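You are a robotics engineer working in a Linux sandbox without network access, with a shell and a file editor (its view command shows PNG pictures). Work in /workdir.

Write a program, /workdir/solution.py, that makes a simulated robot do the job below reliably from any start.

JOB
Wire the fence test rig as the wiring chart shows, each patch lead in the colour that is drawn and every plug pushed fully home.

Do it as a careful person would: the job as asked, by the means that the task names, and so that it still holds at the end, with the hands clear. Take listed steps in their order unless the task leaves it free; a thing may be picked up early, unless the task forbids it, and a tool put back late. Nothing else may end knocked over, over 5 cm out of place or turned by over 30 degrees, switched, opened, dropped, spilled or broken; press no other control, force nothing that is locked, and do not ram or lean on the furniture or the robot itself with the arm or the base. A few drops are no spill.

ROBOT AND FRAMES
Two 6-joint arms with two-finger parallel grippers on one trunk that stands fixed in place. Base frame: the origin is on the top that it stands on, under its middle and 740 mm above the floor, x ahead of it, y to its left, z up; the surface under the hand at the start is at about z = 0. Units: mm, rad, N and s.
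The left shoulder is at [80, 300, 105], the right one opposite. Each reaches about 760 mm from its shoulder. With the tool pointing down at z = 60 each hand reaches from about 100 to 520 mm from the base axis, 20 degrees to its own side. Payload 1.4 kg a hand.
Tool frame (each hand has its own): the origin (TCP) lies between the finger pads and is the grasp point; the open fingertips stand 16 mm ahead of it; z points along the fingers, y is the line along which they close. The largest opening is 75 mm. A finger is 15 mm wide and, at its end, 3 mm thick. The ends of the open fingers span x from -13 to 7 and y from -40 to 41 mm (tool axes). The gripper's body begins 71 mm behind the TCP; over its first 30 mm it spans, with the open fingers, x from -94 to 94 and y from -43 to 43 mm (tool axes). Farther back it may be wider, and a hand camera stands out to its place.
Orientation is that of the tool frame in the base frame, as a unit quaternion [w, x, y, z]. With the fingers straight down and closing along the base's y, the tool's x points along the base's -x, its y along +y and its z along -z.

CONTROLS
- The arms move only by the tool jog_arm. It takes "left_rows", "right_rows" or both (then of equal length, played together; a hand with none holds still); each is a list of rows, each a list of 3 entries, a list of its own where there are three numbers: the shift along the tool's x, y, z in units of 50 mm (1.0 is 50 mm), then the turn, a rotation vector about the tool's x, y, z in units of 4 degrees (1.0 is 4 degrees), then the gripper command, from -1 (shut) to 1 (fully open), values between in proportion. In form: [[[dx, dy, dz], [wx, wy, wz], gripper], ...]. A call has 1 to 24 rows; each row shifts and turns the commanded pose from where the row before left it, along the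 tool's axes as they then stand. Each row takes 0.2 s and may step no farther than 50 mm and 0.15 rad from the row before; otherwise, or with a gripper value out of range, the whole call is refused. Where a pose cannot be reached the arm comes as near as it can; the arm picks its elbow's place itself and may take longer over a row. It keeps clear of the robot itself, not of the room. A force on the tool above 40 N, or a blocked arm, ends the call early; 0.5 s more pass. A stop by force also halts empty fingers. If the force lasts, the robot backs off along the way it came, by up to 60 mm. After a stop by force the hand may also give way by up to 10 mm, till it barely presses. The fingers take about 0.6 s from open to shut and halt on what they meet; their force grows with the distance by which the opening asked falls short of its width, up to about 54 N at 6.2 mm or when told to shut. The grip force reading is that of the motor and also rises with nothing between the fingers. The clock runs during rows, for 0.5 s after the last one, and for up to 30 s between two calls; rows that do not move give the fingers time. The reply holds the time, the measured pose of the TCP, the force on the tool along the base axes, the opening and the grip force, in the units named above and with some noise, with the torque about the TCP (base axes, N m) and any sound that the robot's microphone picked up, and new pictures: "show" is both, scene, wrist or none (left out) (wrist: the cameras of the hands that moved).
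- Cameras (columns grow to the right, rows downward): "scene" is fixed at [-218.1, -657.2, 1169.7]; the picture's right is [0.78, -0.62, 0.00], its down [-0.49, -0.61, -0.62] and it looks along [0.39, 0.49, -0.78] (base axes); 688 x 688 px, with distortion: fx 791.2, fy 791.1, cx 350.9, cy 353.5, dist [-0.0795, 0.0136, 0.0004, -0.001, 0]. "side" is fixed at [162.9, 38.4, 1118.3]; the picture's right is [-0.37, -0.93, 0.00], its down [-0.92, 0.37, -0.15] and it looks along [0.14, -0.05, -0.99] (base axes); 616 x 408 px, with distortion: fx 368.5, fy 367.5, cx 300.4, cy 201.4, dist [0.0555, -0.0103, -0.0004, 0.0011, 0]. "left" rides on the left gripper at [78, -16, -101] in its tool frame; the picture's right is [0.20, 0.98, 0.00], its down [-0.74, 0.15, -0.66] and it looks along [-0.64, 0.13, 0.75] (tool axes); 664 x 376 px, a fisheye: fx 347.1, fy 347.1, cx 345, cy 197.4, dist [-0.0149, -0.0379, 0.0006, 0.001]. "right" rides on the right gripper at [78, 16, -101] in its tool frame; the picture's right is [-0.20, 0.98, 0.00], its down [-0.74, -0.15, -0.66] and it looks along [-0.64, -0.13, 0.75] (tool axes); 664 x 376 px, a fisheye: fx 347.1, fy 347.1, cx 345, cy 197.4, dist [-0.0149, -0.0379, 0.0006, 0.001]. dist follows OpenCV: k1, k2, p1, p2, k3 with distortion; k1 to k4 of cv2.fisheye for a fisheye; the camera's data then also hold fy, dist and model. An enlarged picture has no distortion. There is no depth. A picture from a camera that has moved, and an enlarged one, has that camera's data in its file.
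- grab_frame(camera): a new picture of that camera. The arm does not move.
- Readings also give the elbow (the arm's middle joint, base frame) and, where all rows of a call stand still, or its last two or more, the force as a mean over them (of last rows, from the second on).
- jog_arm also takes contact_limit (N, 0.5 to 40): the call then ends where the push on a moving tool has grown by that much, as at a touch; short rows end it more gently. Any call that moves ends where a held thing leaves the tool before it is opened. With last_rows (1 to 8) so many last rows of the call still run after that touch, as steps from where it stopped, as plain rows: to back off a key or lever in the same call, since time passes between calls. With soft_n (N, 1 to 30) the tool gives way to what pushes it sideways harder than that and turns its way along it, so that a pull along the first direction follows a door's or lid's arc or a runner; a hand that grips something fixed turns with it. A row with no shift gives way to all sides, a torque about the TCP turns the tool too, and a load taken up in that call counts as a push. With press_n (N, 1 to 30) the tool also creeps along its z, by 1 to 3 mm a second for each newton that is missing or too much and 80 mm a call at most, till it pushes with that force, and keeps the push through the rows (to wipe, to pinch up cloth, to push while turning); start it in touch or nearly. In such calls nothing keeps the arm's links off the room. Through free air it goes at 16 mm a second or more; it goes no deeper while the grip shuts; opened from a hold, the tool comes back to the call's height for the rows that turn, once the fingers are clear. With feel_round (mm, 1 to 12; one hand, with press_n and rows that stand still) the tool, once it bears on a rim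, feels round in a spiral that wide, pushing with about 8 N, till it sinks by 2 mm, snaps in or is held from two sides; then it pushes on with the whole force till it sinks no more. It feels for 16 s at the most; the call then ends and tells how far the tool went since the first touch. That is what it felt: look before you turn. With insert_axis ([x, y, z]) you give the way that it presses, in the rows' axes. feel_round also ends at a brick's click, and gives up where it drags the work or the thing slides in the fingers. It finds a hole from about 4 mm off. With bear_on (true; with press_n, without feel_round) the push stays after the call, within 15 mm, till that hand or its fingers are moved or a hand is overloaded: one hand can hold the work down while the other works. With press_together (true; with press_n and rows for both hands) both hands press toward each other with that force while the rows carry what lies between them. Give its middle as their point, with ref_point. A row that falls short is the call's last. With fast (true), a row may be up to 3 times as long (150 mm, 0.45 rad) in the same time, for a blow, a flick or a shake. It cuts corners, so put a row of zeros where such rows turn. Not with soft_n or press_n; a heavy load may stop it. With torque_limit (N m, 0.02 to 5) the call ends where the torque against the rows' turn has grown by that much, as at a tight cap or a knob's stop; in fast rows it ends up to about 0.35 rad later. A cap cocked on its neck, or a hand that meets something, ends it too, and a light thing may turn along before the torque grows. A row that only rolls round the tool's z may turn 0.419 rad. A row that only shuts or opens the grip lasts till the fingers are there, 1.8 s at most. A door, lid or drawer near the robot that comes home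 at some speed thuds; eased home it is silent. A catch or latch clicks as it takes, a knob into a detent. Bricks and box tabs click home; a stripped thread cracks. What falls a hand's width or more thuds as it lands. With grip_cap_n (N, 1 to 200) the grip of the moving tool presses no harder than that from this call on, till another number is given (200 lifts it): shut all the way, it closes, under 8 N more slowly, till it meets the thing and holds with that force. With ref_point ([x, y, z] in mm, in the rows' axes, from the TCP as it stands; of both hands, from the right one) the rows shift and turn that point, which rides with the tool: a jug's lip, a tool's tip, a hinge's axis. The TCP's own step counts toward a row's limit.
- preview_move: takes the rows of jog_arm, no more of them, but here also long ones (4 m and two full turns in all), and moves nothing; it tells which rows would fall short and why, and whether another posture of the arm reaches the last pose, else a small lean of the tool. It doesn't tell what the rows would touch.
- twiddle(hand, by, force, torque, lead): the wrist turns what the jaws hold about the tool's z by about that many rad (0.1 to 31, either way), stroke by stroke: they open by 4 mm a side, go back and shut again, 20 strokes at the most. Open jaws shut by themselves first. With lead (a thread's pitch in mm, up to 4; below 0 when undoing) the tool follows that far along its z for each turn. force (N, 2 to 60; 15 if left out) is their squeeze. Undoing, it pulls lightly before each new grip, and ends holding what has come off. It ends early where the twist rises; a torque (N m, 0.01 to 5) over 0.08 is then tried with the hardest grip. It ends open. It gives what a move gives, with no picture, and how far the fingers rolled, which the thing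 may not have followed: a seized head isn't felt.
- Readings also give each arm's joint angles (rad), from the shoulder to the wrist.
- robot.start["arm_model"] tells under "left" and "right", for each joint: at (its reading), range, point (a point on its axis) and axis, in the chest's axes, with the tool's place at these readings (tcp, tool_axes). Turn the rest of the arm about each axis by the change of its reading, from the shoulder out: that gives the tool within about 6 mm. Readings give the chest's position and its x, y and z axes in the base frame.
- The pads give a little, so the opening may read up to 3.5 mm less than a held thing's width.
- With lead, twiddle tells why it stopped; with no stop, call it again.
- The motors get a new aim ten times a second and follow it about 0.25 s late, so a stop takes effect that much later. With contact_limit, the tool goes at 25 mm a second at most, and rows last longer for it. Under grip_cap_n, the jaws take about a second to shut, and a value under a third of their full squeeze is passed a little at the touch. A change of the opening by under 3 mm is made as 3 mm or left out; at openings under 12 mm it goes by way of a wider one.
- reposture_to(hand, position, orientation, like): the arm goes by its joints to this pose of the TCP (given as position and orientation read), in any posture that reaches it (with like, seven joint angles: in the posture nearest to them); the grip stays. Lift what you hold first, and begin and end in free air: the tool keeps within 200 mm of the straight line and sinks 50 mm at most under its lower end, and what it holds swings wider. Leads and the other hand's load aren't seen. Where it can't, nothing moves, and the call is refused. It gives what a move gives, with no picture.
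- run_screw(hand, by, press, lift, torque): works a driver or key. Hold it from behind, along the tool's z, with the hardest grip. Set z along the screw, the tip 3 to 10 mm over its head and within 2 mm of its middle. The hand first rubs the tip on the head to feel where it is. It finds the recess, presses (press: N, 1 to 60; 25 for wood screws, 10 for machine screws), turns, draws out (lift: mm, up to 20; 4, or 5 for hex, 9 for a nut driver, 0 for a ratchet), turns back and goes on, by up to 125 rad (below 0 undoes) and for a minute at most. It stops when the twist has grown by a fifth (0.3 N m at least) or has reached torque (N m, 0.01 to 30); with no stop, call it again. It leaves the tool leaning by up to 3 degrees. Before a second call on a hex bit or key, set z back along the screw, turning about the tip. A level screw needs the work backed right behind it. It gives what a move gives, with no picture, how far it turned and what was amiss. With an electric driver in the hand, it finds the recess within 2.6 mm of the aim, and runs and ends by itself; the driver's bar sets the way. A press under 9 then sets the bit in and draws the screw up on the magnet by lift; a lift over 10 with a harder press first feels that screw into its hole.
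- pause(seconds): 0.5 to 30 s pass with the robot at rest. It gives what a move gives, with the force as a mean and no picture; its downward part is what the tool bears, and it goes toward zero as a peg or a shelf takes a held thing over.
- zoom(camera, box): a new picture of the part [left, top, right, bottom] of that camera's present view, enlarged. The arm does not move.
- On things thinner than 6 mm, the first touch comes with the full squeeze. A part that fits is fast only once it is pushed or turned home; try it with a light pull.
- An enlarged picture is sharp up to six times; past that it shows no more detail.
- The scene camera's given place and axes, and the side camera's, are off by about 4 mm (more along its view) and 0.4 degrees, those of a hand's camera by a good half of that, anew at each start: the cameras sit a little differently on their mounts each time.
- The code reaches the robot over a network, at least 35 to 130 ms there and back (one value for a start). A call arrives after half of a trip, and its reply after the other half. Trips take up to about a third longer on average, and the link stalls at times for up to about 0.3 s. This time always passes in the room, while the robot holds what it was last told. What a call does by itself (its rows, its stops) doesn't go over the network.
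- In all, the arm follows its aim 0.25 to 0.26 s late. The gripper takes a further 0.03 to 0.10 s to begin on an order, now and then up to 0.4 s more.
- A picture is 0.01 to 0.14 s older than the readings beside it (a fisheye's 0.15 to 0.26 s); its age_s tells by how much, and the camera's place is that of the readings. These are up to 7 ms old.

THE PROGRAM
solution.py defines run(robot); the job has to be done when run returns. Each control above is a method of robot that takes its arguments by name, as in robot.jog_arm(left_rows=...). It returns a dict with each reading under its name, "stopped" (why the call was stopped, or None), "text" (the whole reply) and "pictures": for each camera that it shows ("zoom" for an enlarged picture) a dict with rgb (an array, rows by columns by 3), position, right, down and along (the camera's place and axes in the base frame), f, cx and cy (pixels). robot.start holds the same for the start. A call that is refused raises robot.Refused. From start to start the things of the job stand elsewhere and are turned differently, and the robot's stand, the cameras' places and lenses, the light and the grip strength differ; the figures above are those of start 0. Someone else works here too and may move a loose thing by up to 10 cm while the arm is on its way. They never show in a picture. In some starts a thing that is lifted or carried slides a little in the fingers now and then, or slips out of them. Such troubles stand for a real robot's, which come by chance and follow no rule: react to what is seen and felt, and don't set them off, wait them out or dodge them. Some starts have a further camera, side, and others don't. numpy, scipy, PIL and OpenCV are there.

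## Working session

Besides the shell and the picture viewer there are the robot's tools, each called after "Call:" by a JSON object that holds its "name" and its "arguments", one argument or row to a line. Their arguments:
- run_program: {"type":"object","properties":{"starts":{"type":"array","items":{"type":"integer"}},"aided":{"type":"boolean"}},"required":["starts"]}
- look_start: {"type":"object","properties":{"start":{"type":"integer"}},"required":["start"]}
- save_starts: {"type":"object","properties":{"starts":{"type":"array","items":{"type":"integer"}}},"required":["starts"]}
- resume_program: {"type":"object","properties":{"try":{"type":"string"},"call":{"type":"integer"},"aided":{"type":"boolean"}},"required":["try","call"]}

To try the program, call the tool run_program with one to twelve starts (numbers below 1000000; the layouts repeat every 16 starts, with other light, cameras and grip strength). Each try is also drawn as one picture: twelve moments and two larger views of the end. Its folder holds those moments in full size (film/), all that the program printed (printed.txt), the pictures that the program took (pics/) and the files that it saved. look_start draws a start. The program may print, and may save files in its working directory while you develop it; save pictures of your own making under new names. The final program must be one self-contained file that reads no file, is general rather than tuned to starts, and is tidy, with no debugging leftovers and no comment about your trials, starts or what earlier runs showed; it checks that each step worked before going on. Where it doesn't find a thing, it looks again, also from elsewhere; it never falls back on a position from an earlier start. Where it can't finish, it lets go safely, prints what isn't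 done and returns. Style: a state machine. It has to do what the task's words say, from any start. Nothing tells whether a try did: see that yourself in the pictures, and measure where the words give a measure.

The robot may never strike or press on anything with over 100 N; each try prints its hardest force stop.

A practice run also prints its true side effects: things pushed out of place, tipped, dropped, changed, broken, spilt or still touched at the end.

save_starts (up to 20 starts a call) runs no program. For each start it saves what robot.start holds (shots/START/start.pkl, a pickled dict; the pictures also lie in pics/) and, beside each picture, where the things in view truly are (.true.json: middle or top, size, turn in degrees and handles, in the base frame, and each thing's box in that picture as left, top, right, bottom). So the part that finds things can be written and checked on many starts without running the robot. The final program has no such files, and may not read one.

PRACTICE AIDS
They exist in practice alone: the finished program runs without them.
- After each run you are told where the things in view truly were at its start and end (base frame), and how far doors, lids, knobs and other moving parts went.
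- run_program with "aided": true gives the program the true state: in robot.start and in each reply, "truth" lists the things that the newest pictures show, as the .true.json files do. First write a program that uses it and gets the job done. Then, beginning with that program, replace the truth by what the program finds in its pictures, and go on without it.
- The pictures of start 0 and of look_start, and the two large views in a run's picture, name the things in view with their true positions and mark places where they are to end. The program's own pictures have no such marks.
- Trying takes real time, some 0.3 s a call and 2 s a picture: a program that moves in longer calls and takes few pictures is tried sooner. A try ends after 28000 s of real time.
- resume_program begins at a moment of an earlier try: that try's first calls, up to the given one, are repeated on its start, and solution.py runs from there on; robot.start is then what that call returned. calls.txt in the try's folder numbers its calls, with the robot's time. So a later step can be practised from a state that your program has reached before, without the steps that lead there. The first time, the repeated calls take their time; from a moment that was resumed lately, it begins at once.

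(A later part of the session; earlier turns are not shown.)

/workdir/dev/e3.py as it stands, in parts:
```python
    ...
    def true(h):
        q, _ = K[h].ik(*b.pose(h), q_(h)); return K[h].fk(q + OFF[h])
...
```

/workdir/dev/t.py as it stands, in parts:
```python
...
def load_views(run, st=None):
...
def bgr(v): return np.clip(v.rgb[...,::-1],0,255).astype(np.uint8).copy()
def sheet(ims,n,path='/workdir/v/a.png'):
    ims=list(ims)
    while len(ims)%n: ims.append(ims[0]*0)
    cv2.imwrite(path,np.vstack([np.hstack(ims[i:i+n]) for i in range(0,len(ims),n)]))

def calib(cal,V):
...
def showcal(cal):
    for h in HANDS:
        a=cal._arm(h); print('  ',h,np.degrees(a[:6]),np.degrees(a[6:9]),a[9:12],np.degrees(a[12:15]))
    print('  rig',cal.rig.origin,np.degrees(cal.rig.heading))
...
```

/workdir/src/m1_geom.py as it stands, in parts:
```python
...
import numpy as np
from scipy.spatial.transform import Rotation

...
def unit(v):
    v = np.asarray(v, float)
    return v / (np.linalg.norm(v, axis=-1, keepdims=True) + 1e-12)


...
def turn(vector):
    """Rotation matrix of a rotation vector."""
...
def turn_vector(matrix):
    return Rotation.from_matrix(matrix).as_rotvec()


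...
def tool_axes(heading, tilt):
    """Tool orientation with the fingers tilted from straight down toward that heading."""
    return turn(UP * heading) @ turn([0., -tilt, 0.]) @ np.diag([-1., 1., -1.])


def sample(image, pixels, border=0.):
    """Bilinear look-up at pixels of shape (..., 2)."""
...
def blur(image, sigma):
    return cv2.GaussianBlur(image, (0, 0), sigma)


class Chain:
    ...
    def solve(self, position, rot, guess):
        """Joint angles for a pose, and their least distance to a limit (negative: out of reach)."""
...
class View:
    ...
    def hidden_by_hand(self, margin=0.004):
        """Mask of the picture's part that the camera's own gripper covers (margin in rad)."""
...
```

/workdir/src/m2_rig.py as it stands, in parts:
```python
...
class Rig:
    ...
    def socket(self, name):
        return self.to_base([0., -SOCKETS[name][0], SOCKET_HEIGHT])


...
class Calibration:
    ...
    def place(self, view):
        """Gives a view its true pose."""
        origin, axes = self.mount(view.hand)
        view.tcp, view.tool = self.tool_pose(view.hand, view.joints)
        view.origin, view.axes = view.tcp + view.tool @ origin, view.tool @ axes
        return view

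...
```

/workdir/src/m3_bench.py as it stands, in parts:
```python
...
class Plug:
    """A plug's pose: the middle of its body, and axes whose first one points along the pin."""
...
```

View /workdir/v/a.png

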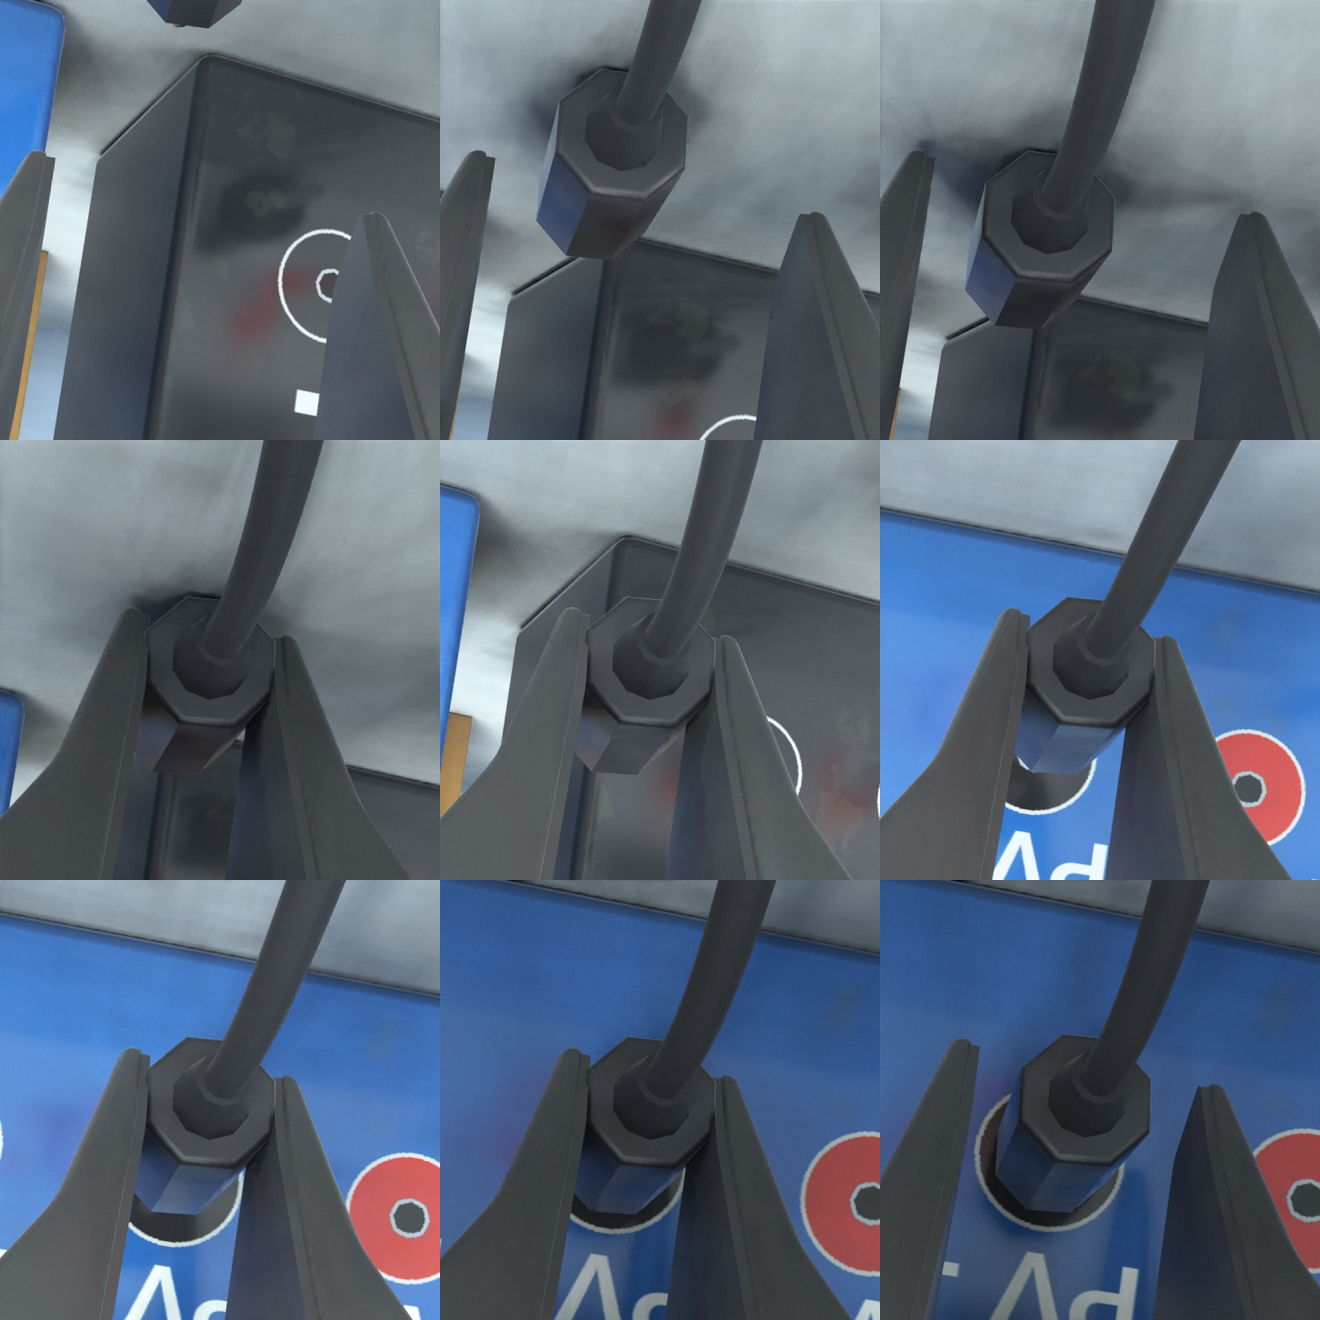

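```bash
cd /workdir; sed -i 's/^from scipy.spatial.transform import Rotation/from scipy.spatial import cKDTree\nfrom scipy.spatial.transform import Rotation/' src/m1_geom.py
cat > src/m4_fit.py <<'E'


# ---------------------------------------------------------------- a plug seen from close by

def plug_edges(eye):
    """Points on the edges that show from an eye point (plug frame): places, directions and weights."""
    def ring(along, radius, count):
        angles = (np.arange(count) + 0.5) * 2 * math.pi / count
        return np.stack([np.full(count, along), radius * np.cos(angles), radius * np.sin(angles)], 1)

    corners = ring(0., PLUG_RADIUS, 8)
    lit = unit(corners + np.roll(corners, 1, 0)) @ eye > REST_HEIGHT  # facet k lies before corner k
    lines = []
    for end in (-BODY_HALF, BODY_HALF):
        rim, end_lit = ring(end, PLUG_RADIUS - 0.1, 8), eye[0] / end > 1
        lines += [(rim[k - 1], rim[k], 4, 1.) for k in range(8) if lit[k] or end_lit]
    lines += [(corners[k] - [BODY_HALF, 0, 0], corners[k] + [BODY_HALF, 0, 0], 6, 1. if lit[k] != lit[k - 7] else 0.6)
              for k in range(8) if lit[k] or lit[k - 7]]
    if eye[0] < -BODY_HALF:
        foot = ring(-BODY_HALF, 4.1, 12)
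        lines += [(foot[k - 1], foot[k], 1, 0.8) for k in range(12) if foot[k] @ eye > -1.5 * np.linalg.norm(eye[1:])]
    places = [a + (b - a) * (k + 0.5) / count for a, b, count, _ in lines for k in range(count)]
    directions = [unit(b - a) for a, b, count, _ in lines for _ in range(count)]
    return np.array(places), np.array(directions), np.array([w for _, _, count, w in lines for _ in range(count)])


def picture_edges(view, scale):
    """Edge pixels and their unit normals; scale is the picture's pixels per mm."""
    smooth = np.log(blur(view.rgb, max(1., 0.12 * scale)) + 25.)
    dx, dy = cv2.Sobel(smooth, cv2.CV_32F, 1, 0), cv2.Sobel(smooth, cv2.CV_32F, 0, 1)
    strength = np.hypot(dx, dy)
    channel = strength.argmax(-1)[..., None]
    dx, dy = np.take_along_axis(dx, channel, -1)[..., 0], np.take_along_axis(dy, channel, -1)[..., 0]
    gain = 100. / max(np.median(strength.max(-1)), 0.004)
    dx16, dy16 = [np.clip(d * gain, -2e4, 2e4).astype(np.int16) for d in (dx, dy)]
    rows, columns = np.nonzero(cv2.Canny(dx16, dy16, 170, 330, L2gradient=True))
    return np.stack([columns, rows], 1).astype(float), unit(np.stack([dx[rows, columns], dy[rows, columns]], 1))


def fit_plug(view, guess, spread, tries=120):
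    """Fits the plug's shape to an enlarged picture.

    `spread` is the doubt about the guess, in its own axes: three shifts, then three turns.
    The result's score is the share of its edges that the picture bears out.
    """
    scale = view.focal[0] / np.linalg.norm(guess.position - view.origin)
    places, directions, weights = plug_edges((view.origin - guess.position) @ guess.axes)
    pixels = view.pixels(guess.position + places @ guess.axes.T)
    shown = sample(view.hidden_by_hand(0.).astype(np.float32), pixels, 1.) < 0.5
    edges, normals = picture_edges(view, scale)
    if shown.sum() < 25 or len(edges) < 50:
        return Plug(guess.colour, guess.position, guess.axes, 0.)
    places, directions, weights = places[shown], directions[shown], weights[shown] / weights[shown].sum()

    def keys(at, normal):
        x, y = normal[..., 0], normal[..., 1]
        return np.concatenate([at / scale, 1.6 * np.stack([x * x - y * y, 2 * x * y], -1)], -1)

    tree, spread = cKDTree(keys(edges, normals)), np.asarray(spread, float)
    to_camera, offset = view.axes.T @ guess.axes, (guess.position - view.origin) @ view.axes
    poses = np.random.default_rng(0).normal(size=(tries, 6)) * spread * np.linspace(0., 1.3, tries)[:, None]
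    for reach in (2.5, 2., 1.5, 1.2, 0.9, 0.7, 0.5, 0.4, 0.3, 0.25, 0.25, 0.25):
        turns = Rotation.from_rotvec(poses[:, 3:]).as_matrix().transpose(0, 2, 1)
        arms = places @ turns
        local = (arms + poses[:, None, :3]) @ to_camera.T + offset
        flat = local[..., :2] / local[..., 2:]
        along = directions @ turns @ to_camera.T
        normal = unit(along[..., :2] - flat * along[..., 2:])[..., ::-1] * [1., -1.]
        at = flat * view.focal + view.centre
        distance, nearest = tree.query(keys(at, normal), distance_upper_bound=2 * reach + 0.8)
        residual = ((at - edges[np.minimum(nearest, len(edges) - 1)]) * normal).sum(-1) / scale
        support = np.where(np.isfinite(distance), np.exp(-0.5 * (residual / reach) ** 2), 0.) * weights
        slope = np.concatenate([normal, -(normal * flat).sum(-1, keepdims=True)], -1) @ to_camera
        slope = slope * view.focal[0] / scale / local[..., 2:]
        jac = np.concatenate([slope, np.cross(arms, slope)], -1)
        weighted = (jac * support[..., None]).transpose(0, 2, 1) * 30. / reach ** 2
        merit = support.sum(1) - 0.008 * ((poses / spread) ** 2).sum(1)
        poses = poses - np.linalg.solve(weighted @ jac + np.diag(spread ** -2.),
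                                        weighted @ residual[..., None] + (poses / spread ** 2)[..., None])[..., 0]
    best = merit.argmax()
    return Plug(guess.colour, guess.position + guess.axes @ poses[best, :3], guess.axes @ turn(poses[best, 3:]),
                float(support[best].sum()))
E
cat >> dev/t.py <<'E'
def draw_fit(v,p,im=None,col=(0,255,255),edges=False):
    im=bgr(v) if im is None else im
    if edges:
        e,_=picture_edges(v,v.focal[0]/np.linalg.norm(p.position-v.origin)); e=e.astype(int); im[e[:,1],e[:,0]]=(255,128,0)
    pl,_,_=plug_edges((v.origin-p.position)@p.axes)
    for x in v.pixels(p.position+pl@p.axes.T):
        if np.isfinite(x).all(): cv2.circle(im,(int(x[0]*16),int(x[1]*16)),36,col,-1,cv2.LINE_AA,4)
    x=v.pixels(p.at(PIN_END))
    if np.isfinite(x).all(): cv2.drawMarker(im,(int(x[0]),int(x[1])),(0,255,0),cv2.MARKER_CROSS,14,1)
    cv2.putText(im,'%.2f'%p.score,(5,22),0,0.8,(0,255,255),2)
    return im
E
cat > dev/f1.py <<'E'
exec(open('/workdir/dev/t.py').read())
st,cal,V=load_views('runs/003_start0',pickle.load(open('runs/014_start0/log.pkl','rb'))[0][1])
print(len(V),[(v.tag,v.hand,round(v.focal[0])) for v in V][:20])
print(calib(cal,V)); showcal(cal); pickle.dump((cal.values,cal.prior),open('dev/cal0.pkl','wb'))
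E
python dev/f1.py
```

```text
65 [('face_left', 'left', 1082), ('cal_left', 'left', 448), ('face_left', 'left', 1082), ('cal_left', 'left', 448), ('face_left', 'left', 1082), ('cal_left', 'left', 448), ('face_left', 'left', 1082), ('cal_left', 'left', 448), ('face_left', 'left', 1082), ('cal_left', 'left', 448), ('cal_left', 'left', 448), ('cal_left', 'left', 448), ('cal_left', 'left', 448), ('cal_left', 'left', 448), ('cal_left', 'left', 448), ('cal_left', 'left', 448), ('cal_left', 'left', 448), ('cal_left', 'left', 448), ('cal_left', 'left', 448), ('cal_left', 'left', 448)]
1.1106460733795573
   left [ 0.29 -0.12 -0.04 -0.93 -0.44 -0.33] [0.39 0.03 0.05] [-3.62  0.45 -2.23] [ 0.09 -0.06  0.  ]
   right [-1.31 -0.03 -0.03  0.28 -2.64 -0.28] [0.48 0.08 0.13] [-6.21  0.73 -2.59] [-0.2   0.31 -0.02]
  rig [428.53 309.72   0.  ] -0.4733711705539745
```

```bash
cd /workdir; cat > dev/f2.py <<'E'
exec(open('/workdir/dev/t.py').read())
st=pickle.load(open('runs/014_start0/log.pkl','rb'))[0][1]
vals=pickle.load(open('dev/cal0.pkl','rb'))[0]
ims=[]
for run,pick in (('004',lambda v:v.hand=='left'),('013',lambda v:v.hand=='left' and v.fisheye is None)):
    _,cal,V=load_views('runs/%s_start0'%run,st); cal.values=vals; cal.rig=Rig(*vals[30:])
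    for v in V:
        if not pick(v): continue
        cal.place(v)
        if run=='004' and v.opening>20:
            t=[t for t in st['truth'] if t['name']=='black plug' and abs(t['centre'][1]-124)<3][0]
            ax=turn(UP*np.radians(t['yaw']+90)); g=Plug('black',np.array(t['centre'])-3.5*ax[:,0]+[-2,0,0],ax); sp=[4,4,2,.1,.08,.1]
        else:
            ax=v.tool@tool_axes(0,np.radians(40)).T; g=Plug('black',v.tcp+ax@[9.5,0,-9],ax); sp=[3,2,3,.05,.1,.05]
        t0=time.time(); p=fit_plug(v,g,sp); 
        ax=v.tool@tool_axes(0,np.radians(40)).T
        print(v.tag,'%.2f %.2fs'%(p.score,time.time()-t0),'pos',p.position,'rot',np.degrees(turn_vector(p.axes)),'| in hand',(p.position-v.tcp)@ax,np.degrees(turn_vector(ax.T@p.axes)),'tip-socket',p.at(PIN_END)-cal.rig.socket('PV -'))
        ims.append(cv2.resize(draw_fit(v,p,edges=True),(440,440),interpolation=cv2.INTER_AREA))
sheet(ims[:9],3)
E
python dev/f2.py
```

```text
Traceback (most recent call last):
  File "/workdir/dev/f2.py", line 11, in <module>
    t=[t for t in st['truth'] if t['name']=='black plug' and abs(t['centre'][1]-124)<3][0]
                  ~~^^^^^^^^^
KeyError: 'truth'
```

View /workdir/v/a.png

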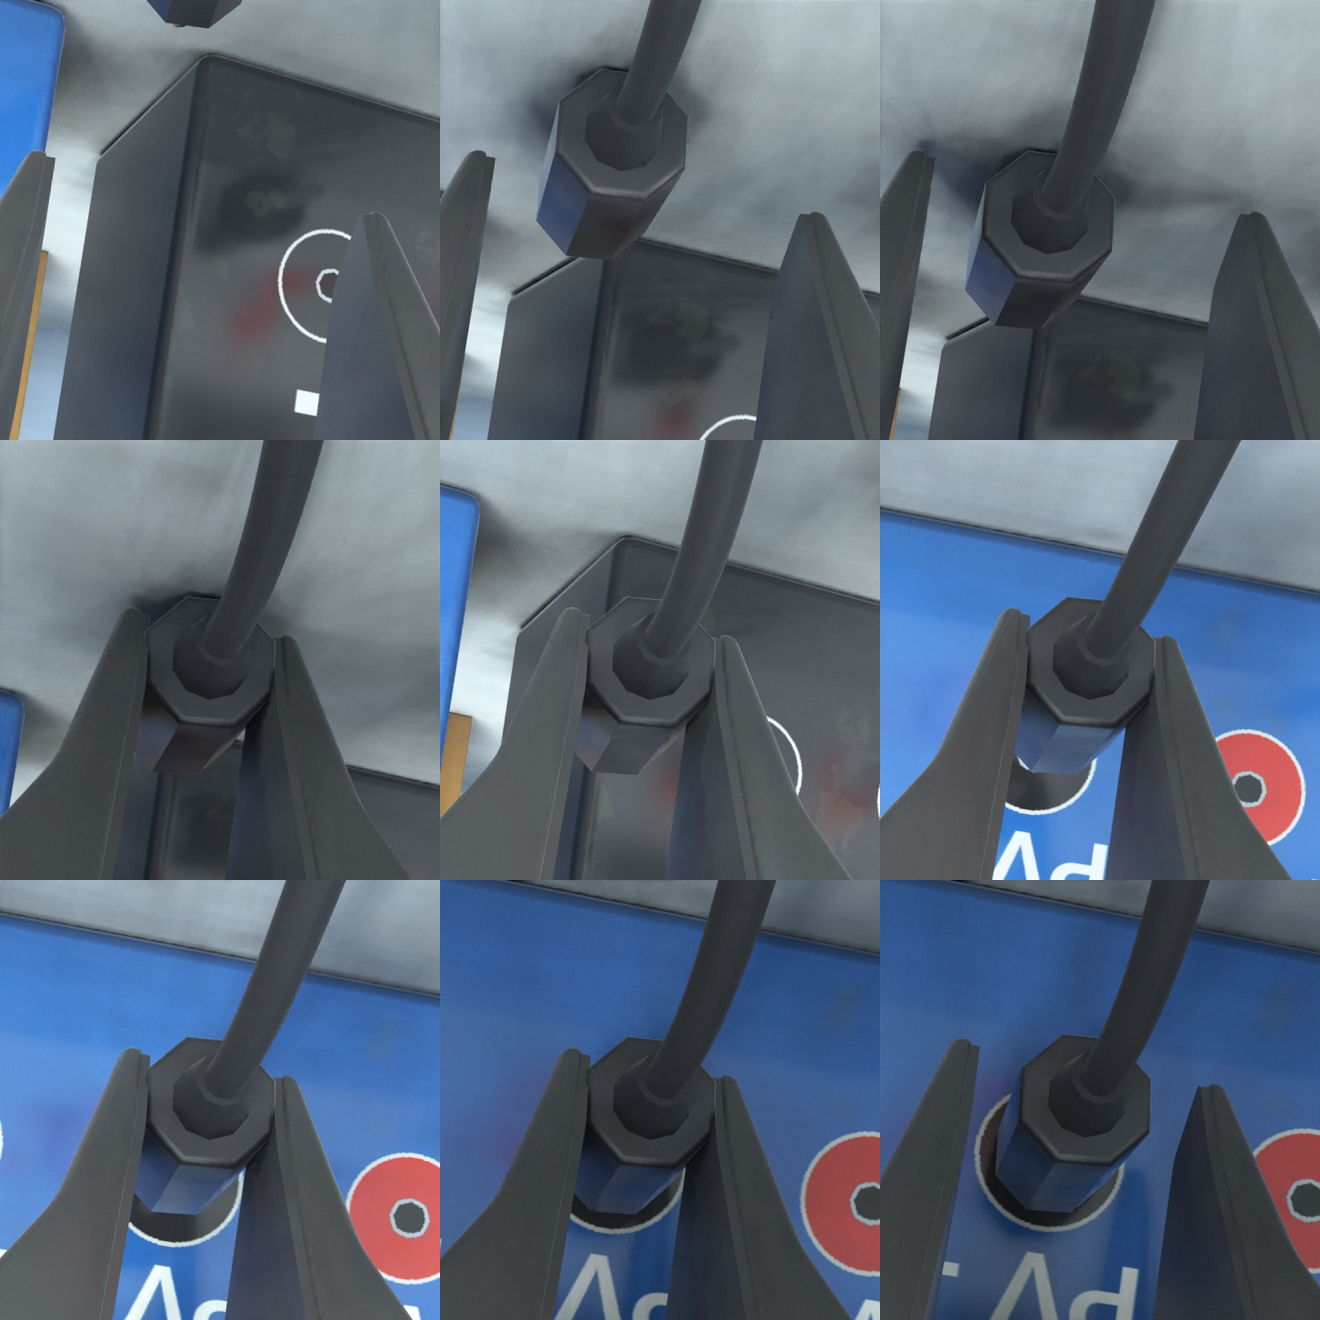

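```bash
cd /workdir; ls shots/0 shots/0/pics; python - <<'E'
import json
for t in json.load(open('/workdir/shots/0/pics/000_scene.true.json'))[:30]: print(t if 'plug' in t['name'] else t['name'])
E
```

```text
shots/0:
pics
start.pkl

shots/0/pics:
000_left.json
000_left.png
000_left.true.json
000_right.json
000_right.png
000_right.true.json
000_scene.json
000_scene.png
000_scene.true.json
000_side.json
000_side.png
000_side.true.jsonTraceback (most recent call last):
  File "<stdin>", line 2, in <module>
KeyError: slice(None, 30, None)
```

```bash
cd /workdir; python - <<'E'
import json
d=json.load(open('/workdir/shots/0/pics/000_scene.true.json')); print(d.keys())
for k,v in d.items():
    if isinstance(v,list):
        for t in v:
            if 'black plug' in t.get('name',''): print(t)
E
sed -i "s/t=\[t for t in st\['truth'\] if/t=[t for t in TR if/; s/^ims=\[\]/ims=[]; import json; TR=[v for v in json.load(open('shots\/0\/pics\/000_scene.true.json')).values() if isinstance(v,list) and v and isinstance(v[0],dict)][0]/" dev/f2.py; python dev/f2.py
```

```text
dict_keys(['time_s', 'things'])
{'name': 'black plug', 'centre': [393.0, 415.0, 7.0], 'size': [15.0, 15.0, 50.0], 'yaw': -104.0, 'tilt': 90, 'foot_top_z': [0.0, 15.0], 'box': [248, 240, 257, 249]}
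{'name': 'black plug', 'centre': [380.0, 366.0, 7.0], 'size': [15.0, 15.0, 50.0], 'yaw': -104.0, 'tilt': 90, 'foot_top_z': [-1.0, 15.0], 'box': [256, 255, 279, 263]}
{'name': 'black plug', 'centre': [370.0, 172.0, 7.0], 'size': [15.0, 15.0, 50.0], 'yaw': -78.0, 'tilt': 90, 'foot_top_z': [0.0, 15.0], 'box': [310, 309, 329, 325]}
{'name': 'black plug', 'centre': [381.0, 124.0, 7.0], 'size': [15.0, 15.0, 50.0], 'yaw': -78.0, 'tilt': 90, 'foot_top_z': [-1.0, 15.0], 'box': [331, 320, 348, 337]}
over 0.00 0.11s pos [375.58 123.27   7.  ] rot [ 0.  0. 12.] | in hand [ 11.6   0.7 -49.9] [-0.08 -0.96  0.37] tip-socket [-22.96  75.47 -28.  ]
down 0.91 0.43s pos [379.39 121.07   7.42] rot [-3.26 -0.22 11.9 ] | in hand [ 12.23  -3.92 -15.69] [-3.68 -0.16 -0.22] tip-socket [-19.14  73.21 -27.64]
down 0.92 0.46s pos [378.78 120.48   8.46] rot [-3.63  0.36 12.05] | in hand [12.54 -4.05 -6.61] [-3.81  0.25  0.07] tip-socket [-19.76  72.69 -26.91]
down 0.91 0.47s pos [378.76 120.37   8.5 ] rot [-3.51  0.19 12.1 ] | in hand [12.58 -4.08 -6.29] [-3.76  0.13  0.14] tip-socket [-19.79  72.61 -26.77]
shut 0.83 0.30s pos [377.69 123.91   8.56] rot [-3.11  0.22 12.43] | in hand [11.56  0.46 -6.54] [-3.18  0.23  0.47] tip-socket [-20.89  76.31 -26.71]
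lift 0.82 0.32s pos [376.75 125.65  42.07] rot [-2.74  0.08 12.06] | in hand [12.52  0.56 -6.8 ] [-3.41 -0.46  0.19] tip-socket [-21.8   77.87   6.89]
front 0.86 0.28s pos [377.21  52.18  37.88] rot [-4.15 -0.05 -0.44] | in hand [11.54  0.3  -6.44] [-3.94  0.07  0.29] tip-socket [-20.71  -1.77   2.91]
near 0.86 0.27s pos [396.17  52.69  36.66] rot [-3.86  0.48 -0.63] | in hand [11.56  0.33 -6.45] [-3.92  0.02  0.17] tip-socket [-1.75 -1.36  1.43]
own 0.85 0.27s pos [415.96  55.45  36.98] rot [-3.88 -0.83 -0.05] | in hand [11.64  0.33 -6.49] [-3.38  0.14 -0.05] tip-socket [18.04  1.71  2.39]
own 0.86 0.46s pos [412.55  54.82  35.63] rot [-3.34  0.29 -0.9 ] | in hand [11.74  0.34 -6.51] [-3.48  0.05 -0.14] tip-socket [14.63  0.64  0.5 ]
own 0.92 0.76s pos [412.34  54.58  35.53] rot [-4.14  0.43 -0.63] | in hand [11.23 -0.35 -6.51] [-4.17  0.18 -0.09] tip-socket [14.43  0.53  0.33]
own 0.56 0.65s pos [402.77  50.96  48.31] rot [0.04 9.25 0.88] | in hand [ 11.68  -4.78 -16.51] [-0.62  8.25  1.77] tip-socket [ 4.48 -2.34  8.73]
```

View /workdir/v/a.png

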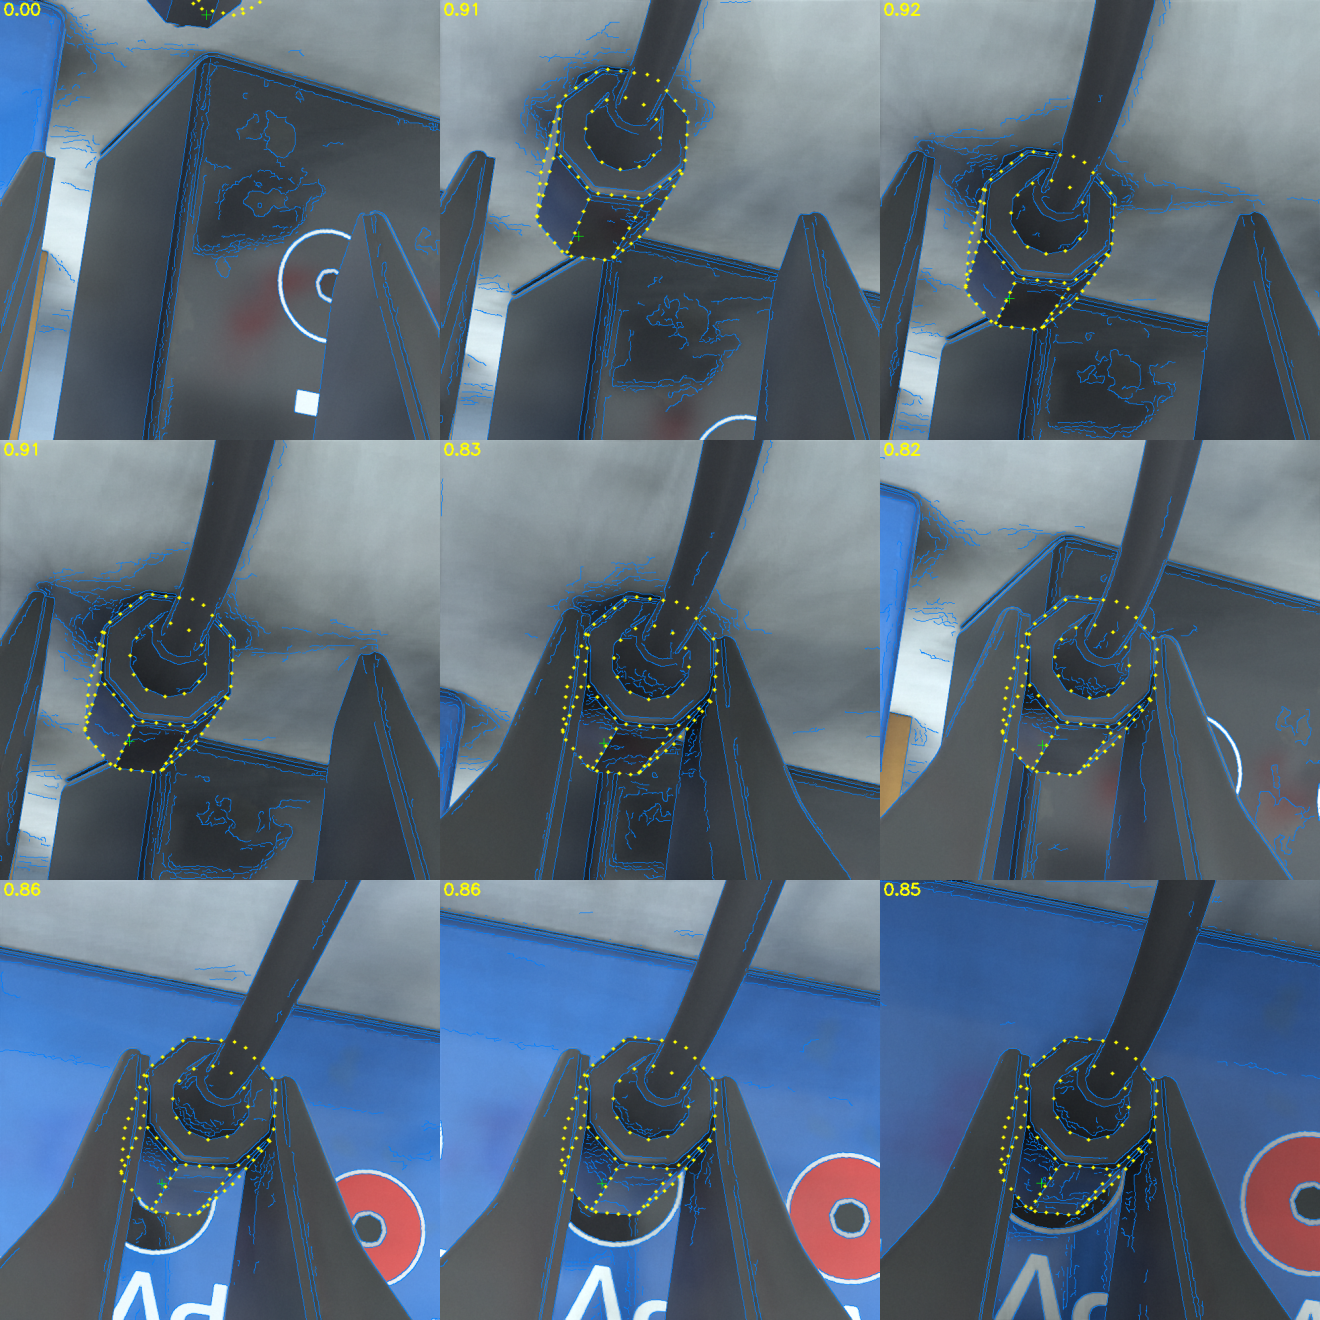

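```bash
cd /workdir; cat > dev/f3.py <<'E'
exec(open('/workdir/dev/t.py').read())
ims=[]
for s in (3,7,11,13):
    st,cal,V=load_views('runs/007_start%d'%s)
    if s==3: print([(v.tag,v.hand,round(v.focal[0]),v.opening) for v in V])
    for h in HANDS:
        v=max([v for v in V if v.hand==h and v.opening<3],key=lambda v:v.focal[0])
        y,z=np.meshgrid(np.arange(-15,15,0.1),np.arange(30,0,-0.1))
        P=v.tcp+np.stack([np.full(y.shape,6.5),y,z],-1)@v.tool.T
        im=np.clip(sample(v.rgb,v.pixels(P)),0,255).astype(np.uint8)[...,::-1].copy(); cv2.drawMarker(im,(150,150),(0,255,0),cv2.MARKER_CROSS,14,1); ims.append(im)
sheet(ims,4)
E
python dev/f3.py
```

```text
[('cal_left', 'left', 527, 74.9), ('cal_right', 'right', 527, 74.9), ('cal_left', 'left', 527, 74.9), ('cal_right', 'right', 527, 74.9), ('cal_left', 'left', 527, 74.9), ('cal_right', 'right', 527, 74.9), ('cal_left', 'left', 527, 74.9), ('cal_right', 'right', 527, 74.9), ('cal_left', 'left', 527, 74.9), ('cal_right', 'right', 527, 74.9), ('tips_left', 'left', 929, 74.9), ('tips_right', 'right', 929, 74.9), ('map_left', 'left', 347, 0.0), ('map_right', 'right', 347, 0.0), ('map_left', 'left', 347, 0.0), ('map_right', 'right', 347, 0.0), ('map_left', 'left', 347, 0.0), ('map_right', 'right', 347, 0.0), ('map_left', 'left', 347, 0.0), ('map_right', 'right', 347, 0.0), ('map_left', 'left', 347, 0.0), ('map_right', 'right', 347, 0.0), ('map_left', 'left', 347, 0.0), ('map_right', 'right', 347, 0.0)]
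```

View /workdir/v/a.png

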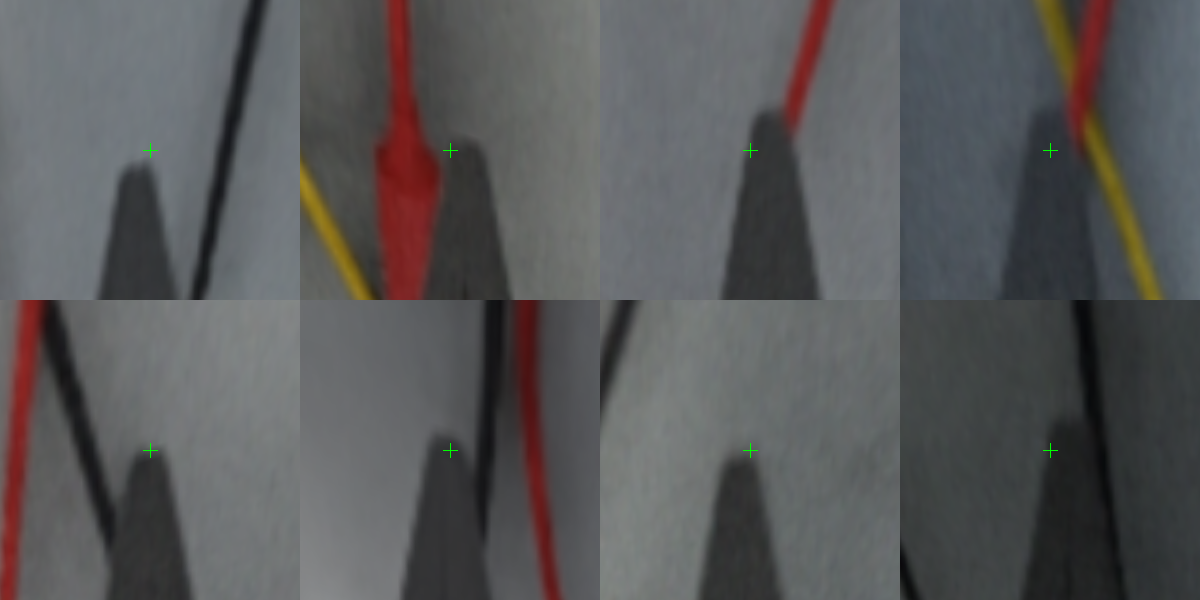

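```bash
cd /workdir; python - <<'E'
import pickle,glob
seen=set()
for f in sorted(glob.glob('runs/*/log.pkl')):
    for t,r in pickle.load(open(f,'rb')):
        for k,v in r.items():
            if k not in seen:
                seen.add(k); print(f[5:8],repr(k),':',repr(v)[:230] if k not in('pictures','truth','arm_model','text') else '')
        if r.get('stopped') and r['stopped'] not in seen:
            seen.add(r['stopped']); print('STOP',r['stopped']); print('   ',[l for l in r['text'].split('\n') if 'command' in l])
E
grep -l tips_ dev/e*.py | xargs cat; cat runs/014_start0/calls.txt | head -5; ls runs/014_start0
```

```text
002 'stopped' : None
002 'text' : 
002 'time' : 1.2
002 'left_position' : [304.2, 296.1, 135.9]
002 'left_orientation' : [-0.009, 0.0, 1.0, -0.003]
002 'left_contact_force' : [-0.9, -0.1, -0.1]
002 'left_mean force' : [0.34, -0.09, 0.07]
002 'left_torque' : [-0.01, 0.03, 0.01]
002 'left_gripper_width' : 75.1
002 'left_grip_force' : 0.0
002 'left_joint angles' : [0.01, 0.077, 0.0, 1.705, 1.377, 1.564, 0.01]
002 'left_elbow' : [100.1, 300.0, 368.0]
002 'right_position' : [397.2, -296.0, 120.9]
002 'right_orientation' : [-0.016, 0.0, 1.0, 0.002]
002 'right_contact_force' : [-0.2, 0.5, 0.6]
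002 'right_mean force' : [-0.01, 0.05, -0.08]
002 'right_torque' : [0.02, 0.01, -0.03]
002 'right_gripper_width' : 75.1
002 'right_grip_force' : 0.1
002 'right_joint angles' : [0.009, 0.459, 0.0, 1.281, 1.431, 1.566, 0.009]
002 'right_elbow' : [197.0, -298.7, 342.1]
002 "left joints allow a turn about the tool's z of" : [2.094, -2.094]
002 "right joints allow a turn about the tool's z of" : [2.094, -2.094]
002 'chest position' : [0.1, 0.1, 105.0]
002 'chest axes' : [[1.0, 0.0, 0.0], [0.0, 1.0, 0.0], [0.0, 0.0, 1.0]]
002 'truth' : 
002 'pictures' : 
002 'left hand out of reach, approached as far as the arm can' : 'row 3 (row 3: joint 4 at its end (1 is at the shoulder); short by 8.0 mm and 0.0 rad)'
002 'right hand out of reach, approached as far as the arm can' : 'row 3 (row 3: joint 4 at its end (1 is at the shoulder); short by 15.0 mm and 0.0 rad)'
002 'taken' : ''
002 '2.21 times; it has an f, cx and cy of its own' : ''
002 '3.09 times; it has an f, cx and cy of its own' : ''
002 '1.05 times; it has an f, cx and cy of its own' : ''
002 '1.87 times; it has an f, cx and cy of its own' : ''
003 '3.12 times; it has an f, cx and cy of its own' : ''
003 '1.29 times; it has an f, cx and cy of its own' : ''
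003 '5.90 times; it has an f, cx and cy of its own' : ''
003 '2.36 times; it has an f, cx and cy of its own' : ''
003 '1.80 times; it has an f, cx and cy of its own' : ''
004 '5.31 times; it has an f, cx and cy of its own' : ''
004 '3.05 times; it has an f, cx and cy of its own' : ''
005 '7.14 times; it has an f, cx and cy of its own' : ''
007 'arm_model' : 
007 '1.52 times; it has an f, cx and cy of its own' : ''
007 '2.68 times; it has an f, cx and cy of its own' : ''
008 'the left tool went since the first touch' : [5.2, 0.7, 0.9]
008 'stopped in row 24 (left hand)' : 'it sank and bears again, or is held from two sides; the commanded pose is now the measured one'
STOP stopped in row 24 (left hand): it sank and bears again, or is held from two sides; the commanded pose is now the measured one
    ['stopped in row 24 (left hand): it sank and bears again, or is held from two sides; the commanded pose is now the measured one']
009 'heard' : 'snap'
009 'stops so far' : 1
009 'stopped in row 5 (left hand)' : 'the arm was blocked; the commanded pose is now the measured one'
STOP stopped in row 5 (left hand): the arm was blocked; the commanded pose is now the measured one
    ['stopped in row 5 (left hand): the arm was blocked; the commanded pose is now the measured one']
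013 '3.48 times; it has an f, cx and cy of its own' : ''
014 '0.45 times; it has an f, cx and cy of its own' : ''
014 '3.80 times; it has an f, cx and cy of its own' : ''
def run(robot):
    b = Bot(robot)
    def both(x, y, z, yaw, tilt, g, tag):
        b.move(left=([x, y, z], tool_R(yaw, tilt), g), right=([x, -y, z], tool_R(-yaw, tilt), g), tag=tag, step=45)
    try:
        both(270, 300, 170, 0, 20, 1, 'up')
        for P in ((220, 300, 210, 0, 25), (290, 370, 110, -20, 30), (280, 220, 60, -25, 40), (290, 110, 110, 0, 35), (270, 150, 160, 30, 12)):
            both(*P, 1, 'move')
            for h in ('left', 'right'): b.zoom(h, [170, 20, 520, 370], 'cal_' + h)
        for h in ('left', 'right'): b.zoom(h, [235, 40, 455, 260], 'tips_' + h)
        for P in ((190, 120, 150, 0, 0), (270, 120, 160, 0, 0), (350, 120, 180, 0, 8), (350, 350, 180, 0, 8), (270, 350, 160, 0, 0), (190, 350, 145, 0, 0)):
            both(*P, -1, 'move')
            for h in ('left', 'right'): b.grab(h, 'map_' + h)
    finally:
        b.log.insert(0, ('start', robot.start)); b.save()
1 1.4 s jog_arm
2 5.0 s jog_arm
3 5.1 s zoom
4 5.2 s zoom
5 7.6 s jog_arm
calls.txt
film
film.png
log.pkl
pics
printed.txt
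solution.py
```

```bash
cd /workdir; cut -c1-210 runs/013_start0/printed.txt | head -30; echo; cut -c1-200 runs/012_start0/printed.txt | head -40; python - <<'E'
import pickle
for s in range(16):
    st=pickle.load(open('/workdir/shots/%d/start.pkl'%s,'rb')); print(s,st['left_position'],st['right_position'],st['chest position'],list(st['pictures']),st['pictures']['left']['rgb'].shape,st['pictures']['left']['f'])
E
```

```text
settle [-4.38 -0.26  1.67] [-2.45 -3.71 -1.07 -0.37 -4.75 -2.01] [1.96 2.97 0.86 0.3  3.8  1.61]
settle [-8.    1.15 -3.11] [ 3.89  4.24  0.6  11.75  2.4   4.95] [ 0.41  1.27  0.62 -4.4   2.84 -0.37]
settle [-3.9 -1.3 -0.3] [ 0.13  5.42 -4.91 -2.3  -0.99 -1.97] [ 0.36 -0.9   2.58 -3.48  3.24  0.42]
spiral [ 3.47  0.25 -0.09] ([403.0, 56.0, 35.0], -90.0, 91)
4 [ 5.68 -0.05  0.  ] [ 0.29  0.15 -0.14] [-8.62, 2.54, 0.14] None ([405.0, 56.0, 35.0], -91.0, 90)
8 [9.63 0.37 0.44] [ 0.03 -0.22  0.25] [-8.72, 0.78, -0.9] None ([408.0, 56.0, 35.0], -91.0, 90)
12 [11.17  0.36  1.11] [-0.16 -0.47  0.43] [-11.19, 0.61, -2.04] None ([409.0, 56.0, 35.0], -91.0, 90)
15 [12.51  0.5   1.48] [-0.12 -0.73  0.32] [-14.25, 0.43, -0.94] None ([409.0, 56.0, 35.0], -91.0, 90)
18 [17.41  0.71  1.56] [-0.56 -1.45  0.89] [-16.06, 0.97, -2.49] snap ([414.0, 56.0, 35.0], -91.0, 91)
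relax [13.83 -0.26 -0.26] [ 0.11 -0.22  0.04] [-1.69, 1.06, -1.39] ([414.0, 56.0, 35.0], -91.0, 90)
pull [11.82 -2.21 -0.53] [5.47, -2.45, -0.24] ([414.0, 56.0, 35.0], -90.0, 91)
open [14.13  0.34 -0.36] 24.6 ([414.0, 56.0, 35.0], -90.0, 90)
up [ 4.3   0.94 21.99] ([414.0, 56.0, 35.0], -90.0, 90)

(0, 0) pre [-4.74  0.76  0.33] spiral [3.59 0.26 0.18] push [8.89 0.44 0.68] [-0.41 -0.58  0.46] [-7.4, 1.1, -2.5] None
    back [-7.88 -1.74 -0.53]
(2, 0) pre [-4.36  3.1  -1.07] spiral [3.89 0.59 0.28] push [6.12 0.66 0.77] [-0.11 -0.11 -0.04] [-8.2, 1.2, -1.2] None
    back [-10.38  -1.    -3.34]
(-2, 0) pre [-4.74 -0.8   0.63] spiral [3.76 0.5  0.14] push [7.26 0.53 0.74] [-0.48 -0.36  0.31] [-6.3, 1.7, -4.3] None
    back [-7.9  -1.74 -1.7 ]
(0, 2) pre [-3.32  0.15 -0.1 ] spiral [3.43 0.68 0.24] push [6.23 0.46 0.84] [-0.04 -0.22  0.11] [-9.2, 2.3, -1.4] None
    back [-9.48 -0.89 -3.24]
(0, -2) pre [-5.46  1.21 -4.86] spiral [ 0.46  0.49 -5.37] push [ 1.86  0.76 -5.17] [0.36 0.25 0.01] [-11.4, 1.5, 0.7] None
    back [-10.24  -0.22  -8.78]
(2.2, 2.2) pre [-4.94  2.7   2.03] spiral [3.57 0.54 0.11] push [5.85 0.68 0.61] [-0.25 -0.32  0.03] [-8.2, 1.5, -1.9] None
    back [-10.62  -0.85  -3.18]
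(-2.2, -2.2) pre [-2.74 -1.48 -4.67] spiral [ 0.44 -3.22 -7.94] push [ 1.64 -3.13 -8.17] [ 0.08  0.4  -0.21] [-10.2, 2.9, -0.6] None
    back [-10.8   -5.07 -11.21]
(-2.2, 2.2) pre [-2.66 -1.62 -1.27] spiral [3.36 0.49 0.34] push [6.29 0.44 0.68] [-0.01 -0.58  0.36] [-8.4, 1.1, -1.1] None
    back [-8.71 -1.39 -2.13]
(2.2, -2.2) pre [-4.    1.55 -5.61] spiral [ 0.52  1.45 -6.94] push [ 1.66  1.57 -6.67] [ 0.08  0.26 -0.21] [-10.6, 1.5, 1.7] None
    back [-11.72   1.08 -12.08]
(4, 0) pre [-3.32  4.76 -1.1 ] spiral [ 0.36  3.87 -4.87] push [ 1.84  3.97 -5.07] [ 0.08  0.4  -0.21] [-10.5, 1.6, 0.8] None
    back [-10.92   3.98 -10.11]
(0, 4) pre [-4.32 -0.54  2.9 ] spiral [3.03 0.3  0.14] push [8.73 0.28 0.55] [-0.37 -0.83  0.35] [-6.7, 1.0, -0.2] None
    back [-8.37 -1.41 -2.46]
0 [304.2, 296.2, 135.9] [397.2, -296.2, 120.9] [0.1, 0.1, 105.0] ['scene', 'right', 'left', 'side'] (376, 664, 3) 347.1
1 [398.0, 295.3, 113.5] [397.3, -296.7, 126.3] [0.2, -0.2, 105.0] ['scene', 'right', 'left', 'side'] (376, 664, 3) 347.1
2 [396.8, 295.2, 117.5] [395.4, -295.7, 123.4] [0.0, 0.1, 104.9] ['scene', 'right', 'left', 'side'] (376, 664, 3) 347.1
3 [396.6, 295.8, 121.9] [398.1, -296.5, 127.1] [-0.1, -0.1, 104.9] ['scene', 'right', 'left', 'side'] (376, 664, 3) 347.1
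4 [398.4, 295.6, 114.0] [397.6, -296.3, 120.4] [0.0, -0.1, 105.0] ['scene', 'right', 'left', 'side'] (376, 664, 3) 347.1
5 [396.1, 295.6, 127.8] [398.6, -296.7, 127.6] [-0.1, 0.2, 105.0] ['scene', 'right', 'left', 'side'] (376, 664, 3) 347.1
6 [394.4, 295.7, 115.4] [398.6, -296.0, 120.4] [-0.1, 0.0, 105.0] ['scene', 'right', 'left', 'side'] (376, 664, 3) 347.1
7 [305.5, 296.4, 121.6] [397.1, -296.0, 120.3] [0.0, 0.2, 105.1] ['scene', 'right', 'left', 'side'] (376, 664, 3) 347.1
8 [396.5, 295.5, 108.8] [398.2, -296.4, 120.6] [-0.0, -0.0, 104.9] ['scene', 'right', 'left', 'side'] (376, 664, 3) 347.1
9 [396.1, 296.0, 115.1] [397.1, -295.6, 120.6] [-0.0, -0.1, 104.8] ['scene', 'right', 'left', 'side'] (376, 664, 3) 347.1
10 [396.8, 296.1, 115.3] [397.8, -296.4, 120.7] [-0.1, 0.1, 105.0] ['scene', 'right', 'left', 'side'] (376, 664, 3) 347.1
11 [397.7, 297.2, 107.0] [397.3, -296.1, 120.8] [-0.0, -0.0, 105.1] ['scene', 'right', 'left', 'side'] (376, 664, 3) 347.1
12 [393.5, 295.6, 115.3] [398.5, -295.7, 120.4] [-0.1, 0.2, 104.9] ['scene', 'right', 'left', 'side'] (376, 664, 3) 347.1
13 [305.0, 296.0, 127.5] [397.9, -296.1, 120.3] [0.2, 0.1, 105.0] ['scene', 'right', 'left', 'side'] (376, 664, 3) 347.1
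14 [305.4, 296.2, 121.6] [398.0, -296.1, 120.8] [-0.1, 0.1, 105.2] ['scene', 'right', 'left', 'side'] (376, 664, 3) 347.1
15 [396.3, 296.1, 115.3] [398.1, -295.9, 120.8] [-0.1, 0.1, 105.0] ['scene', 'right', 'left', 'side'] (376, 664, 3) 347.1
```

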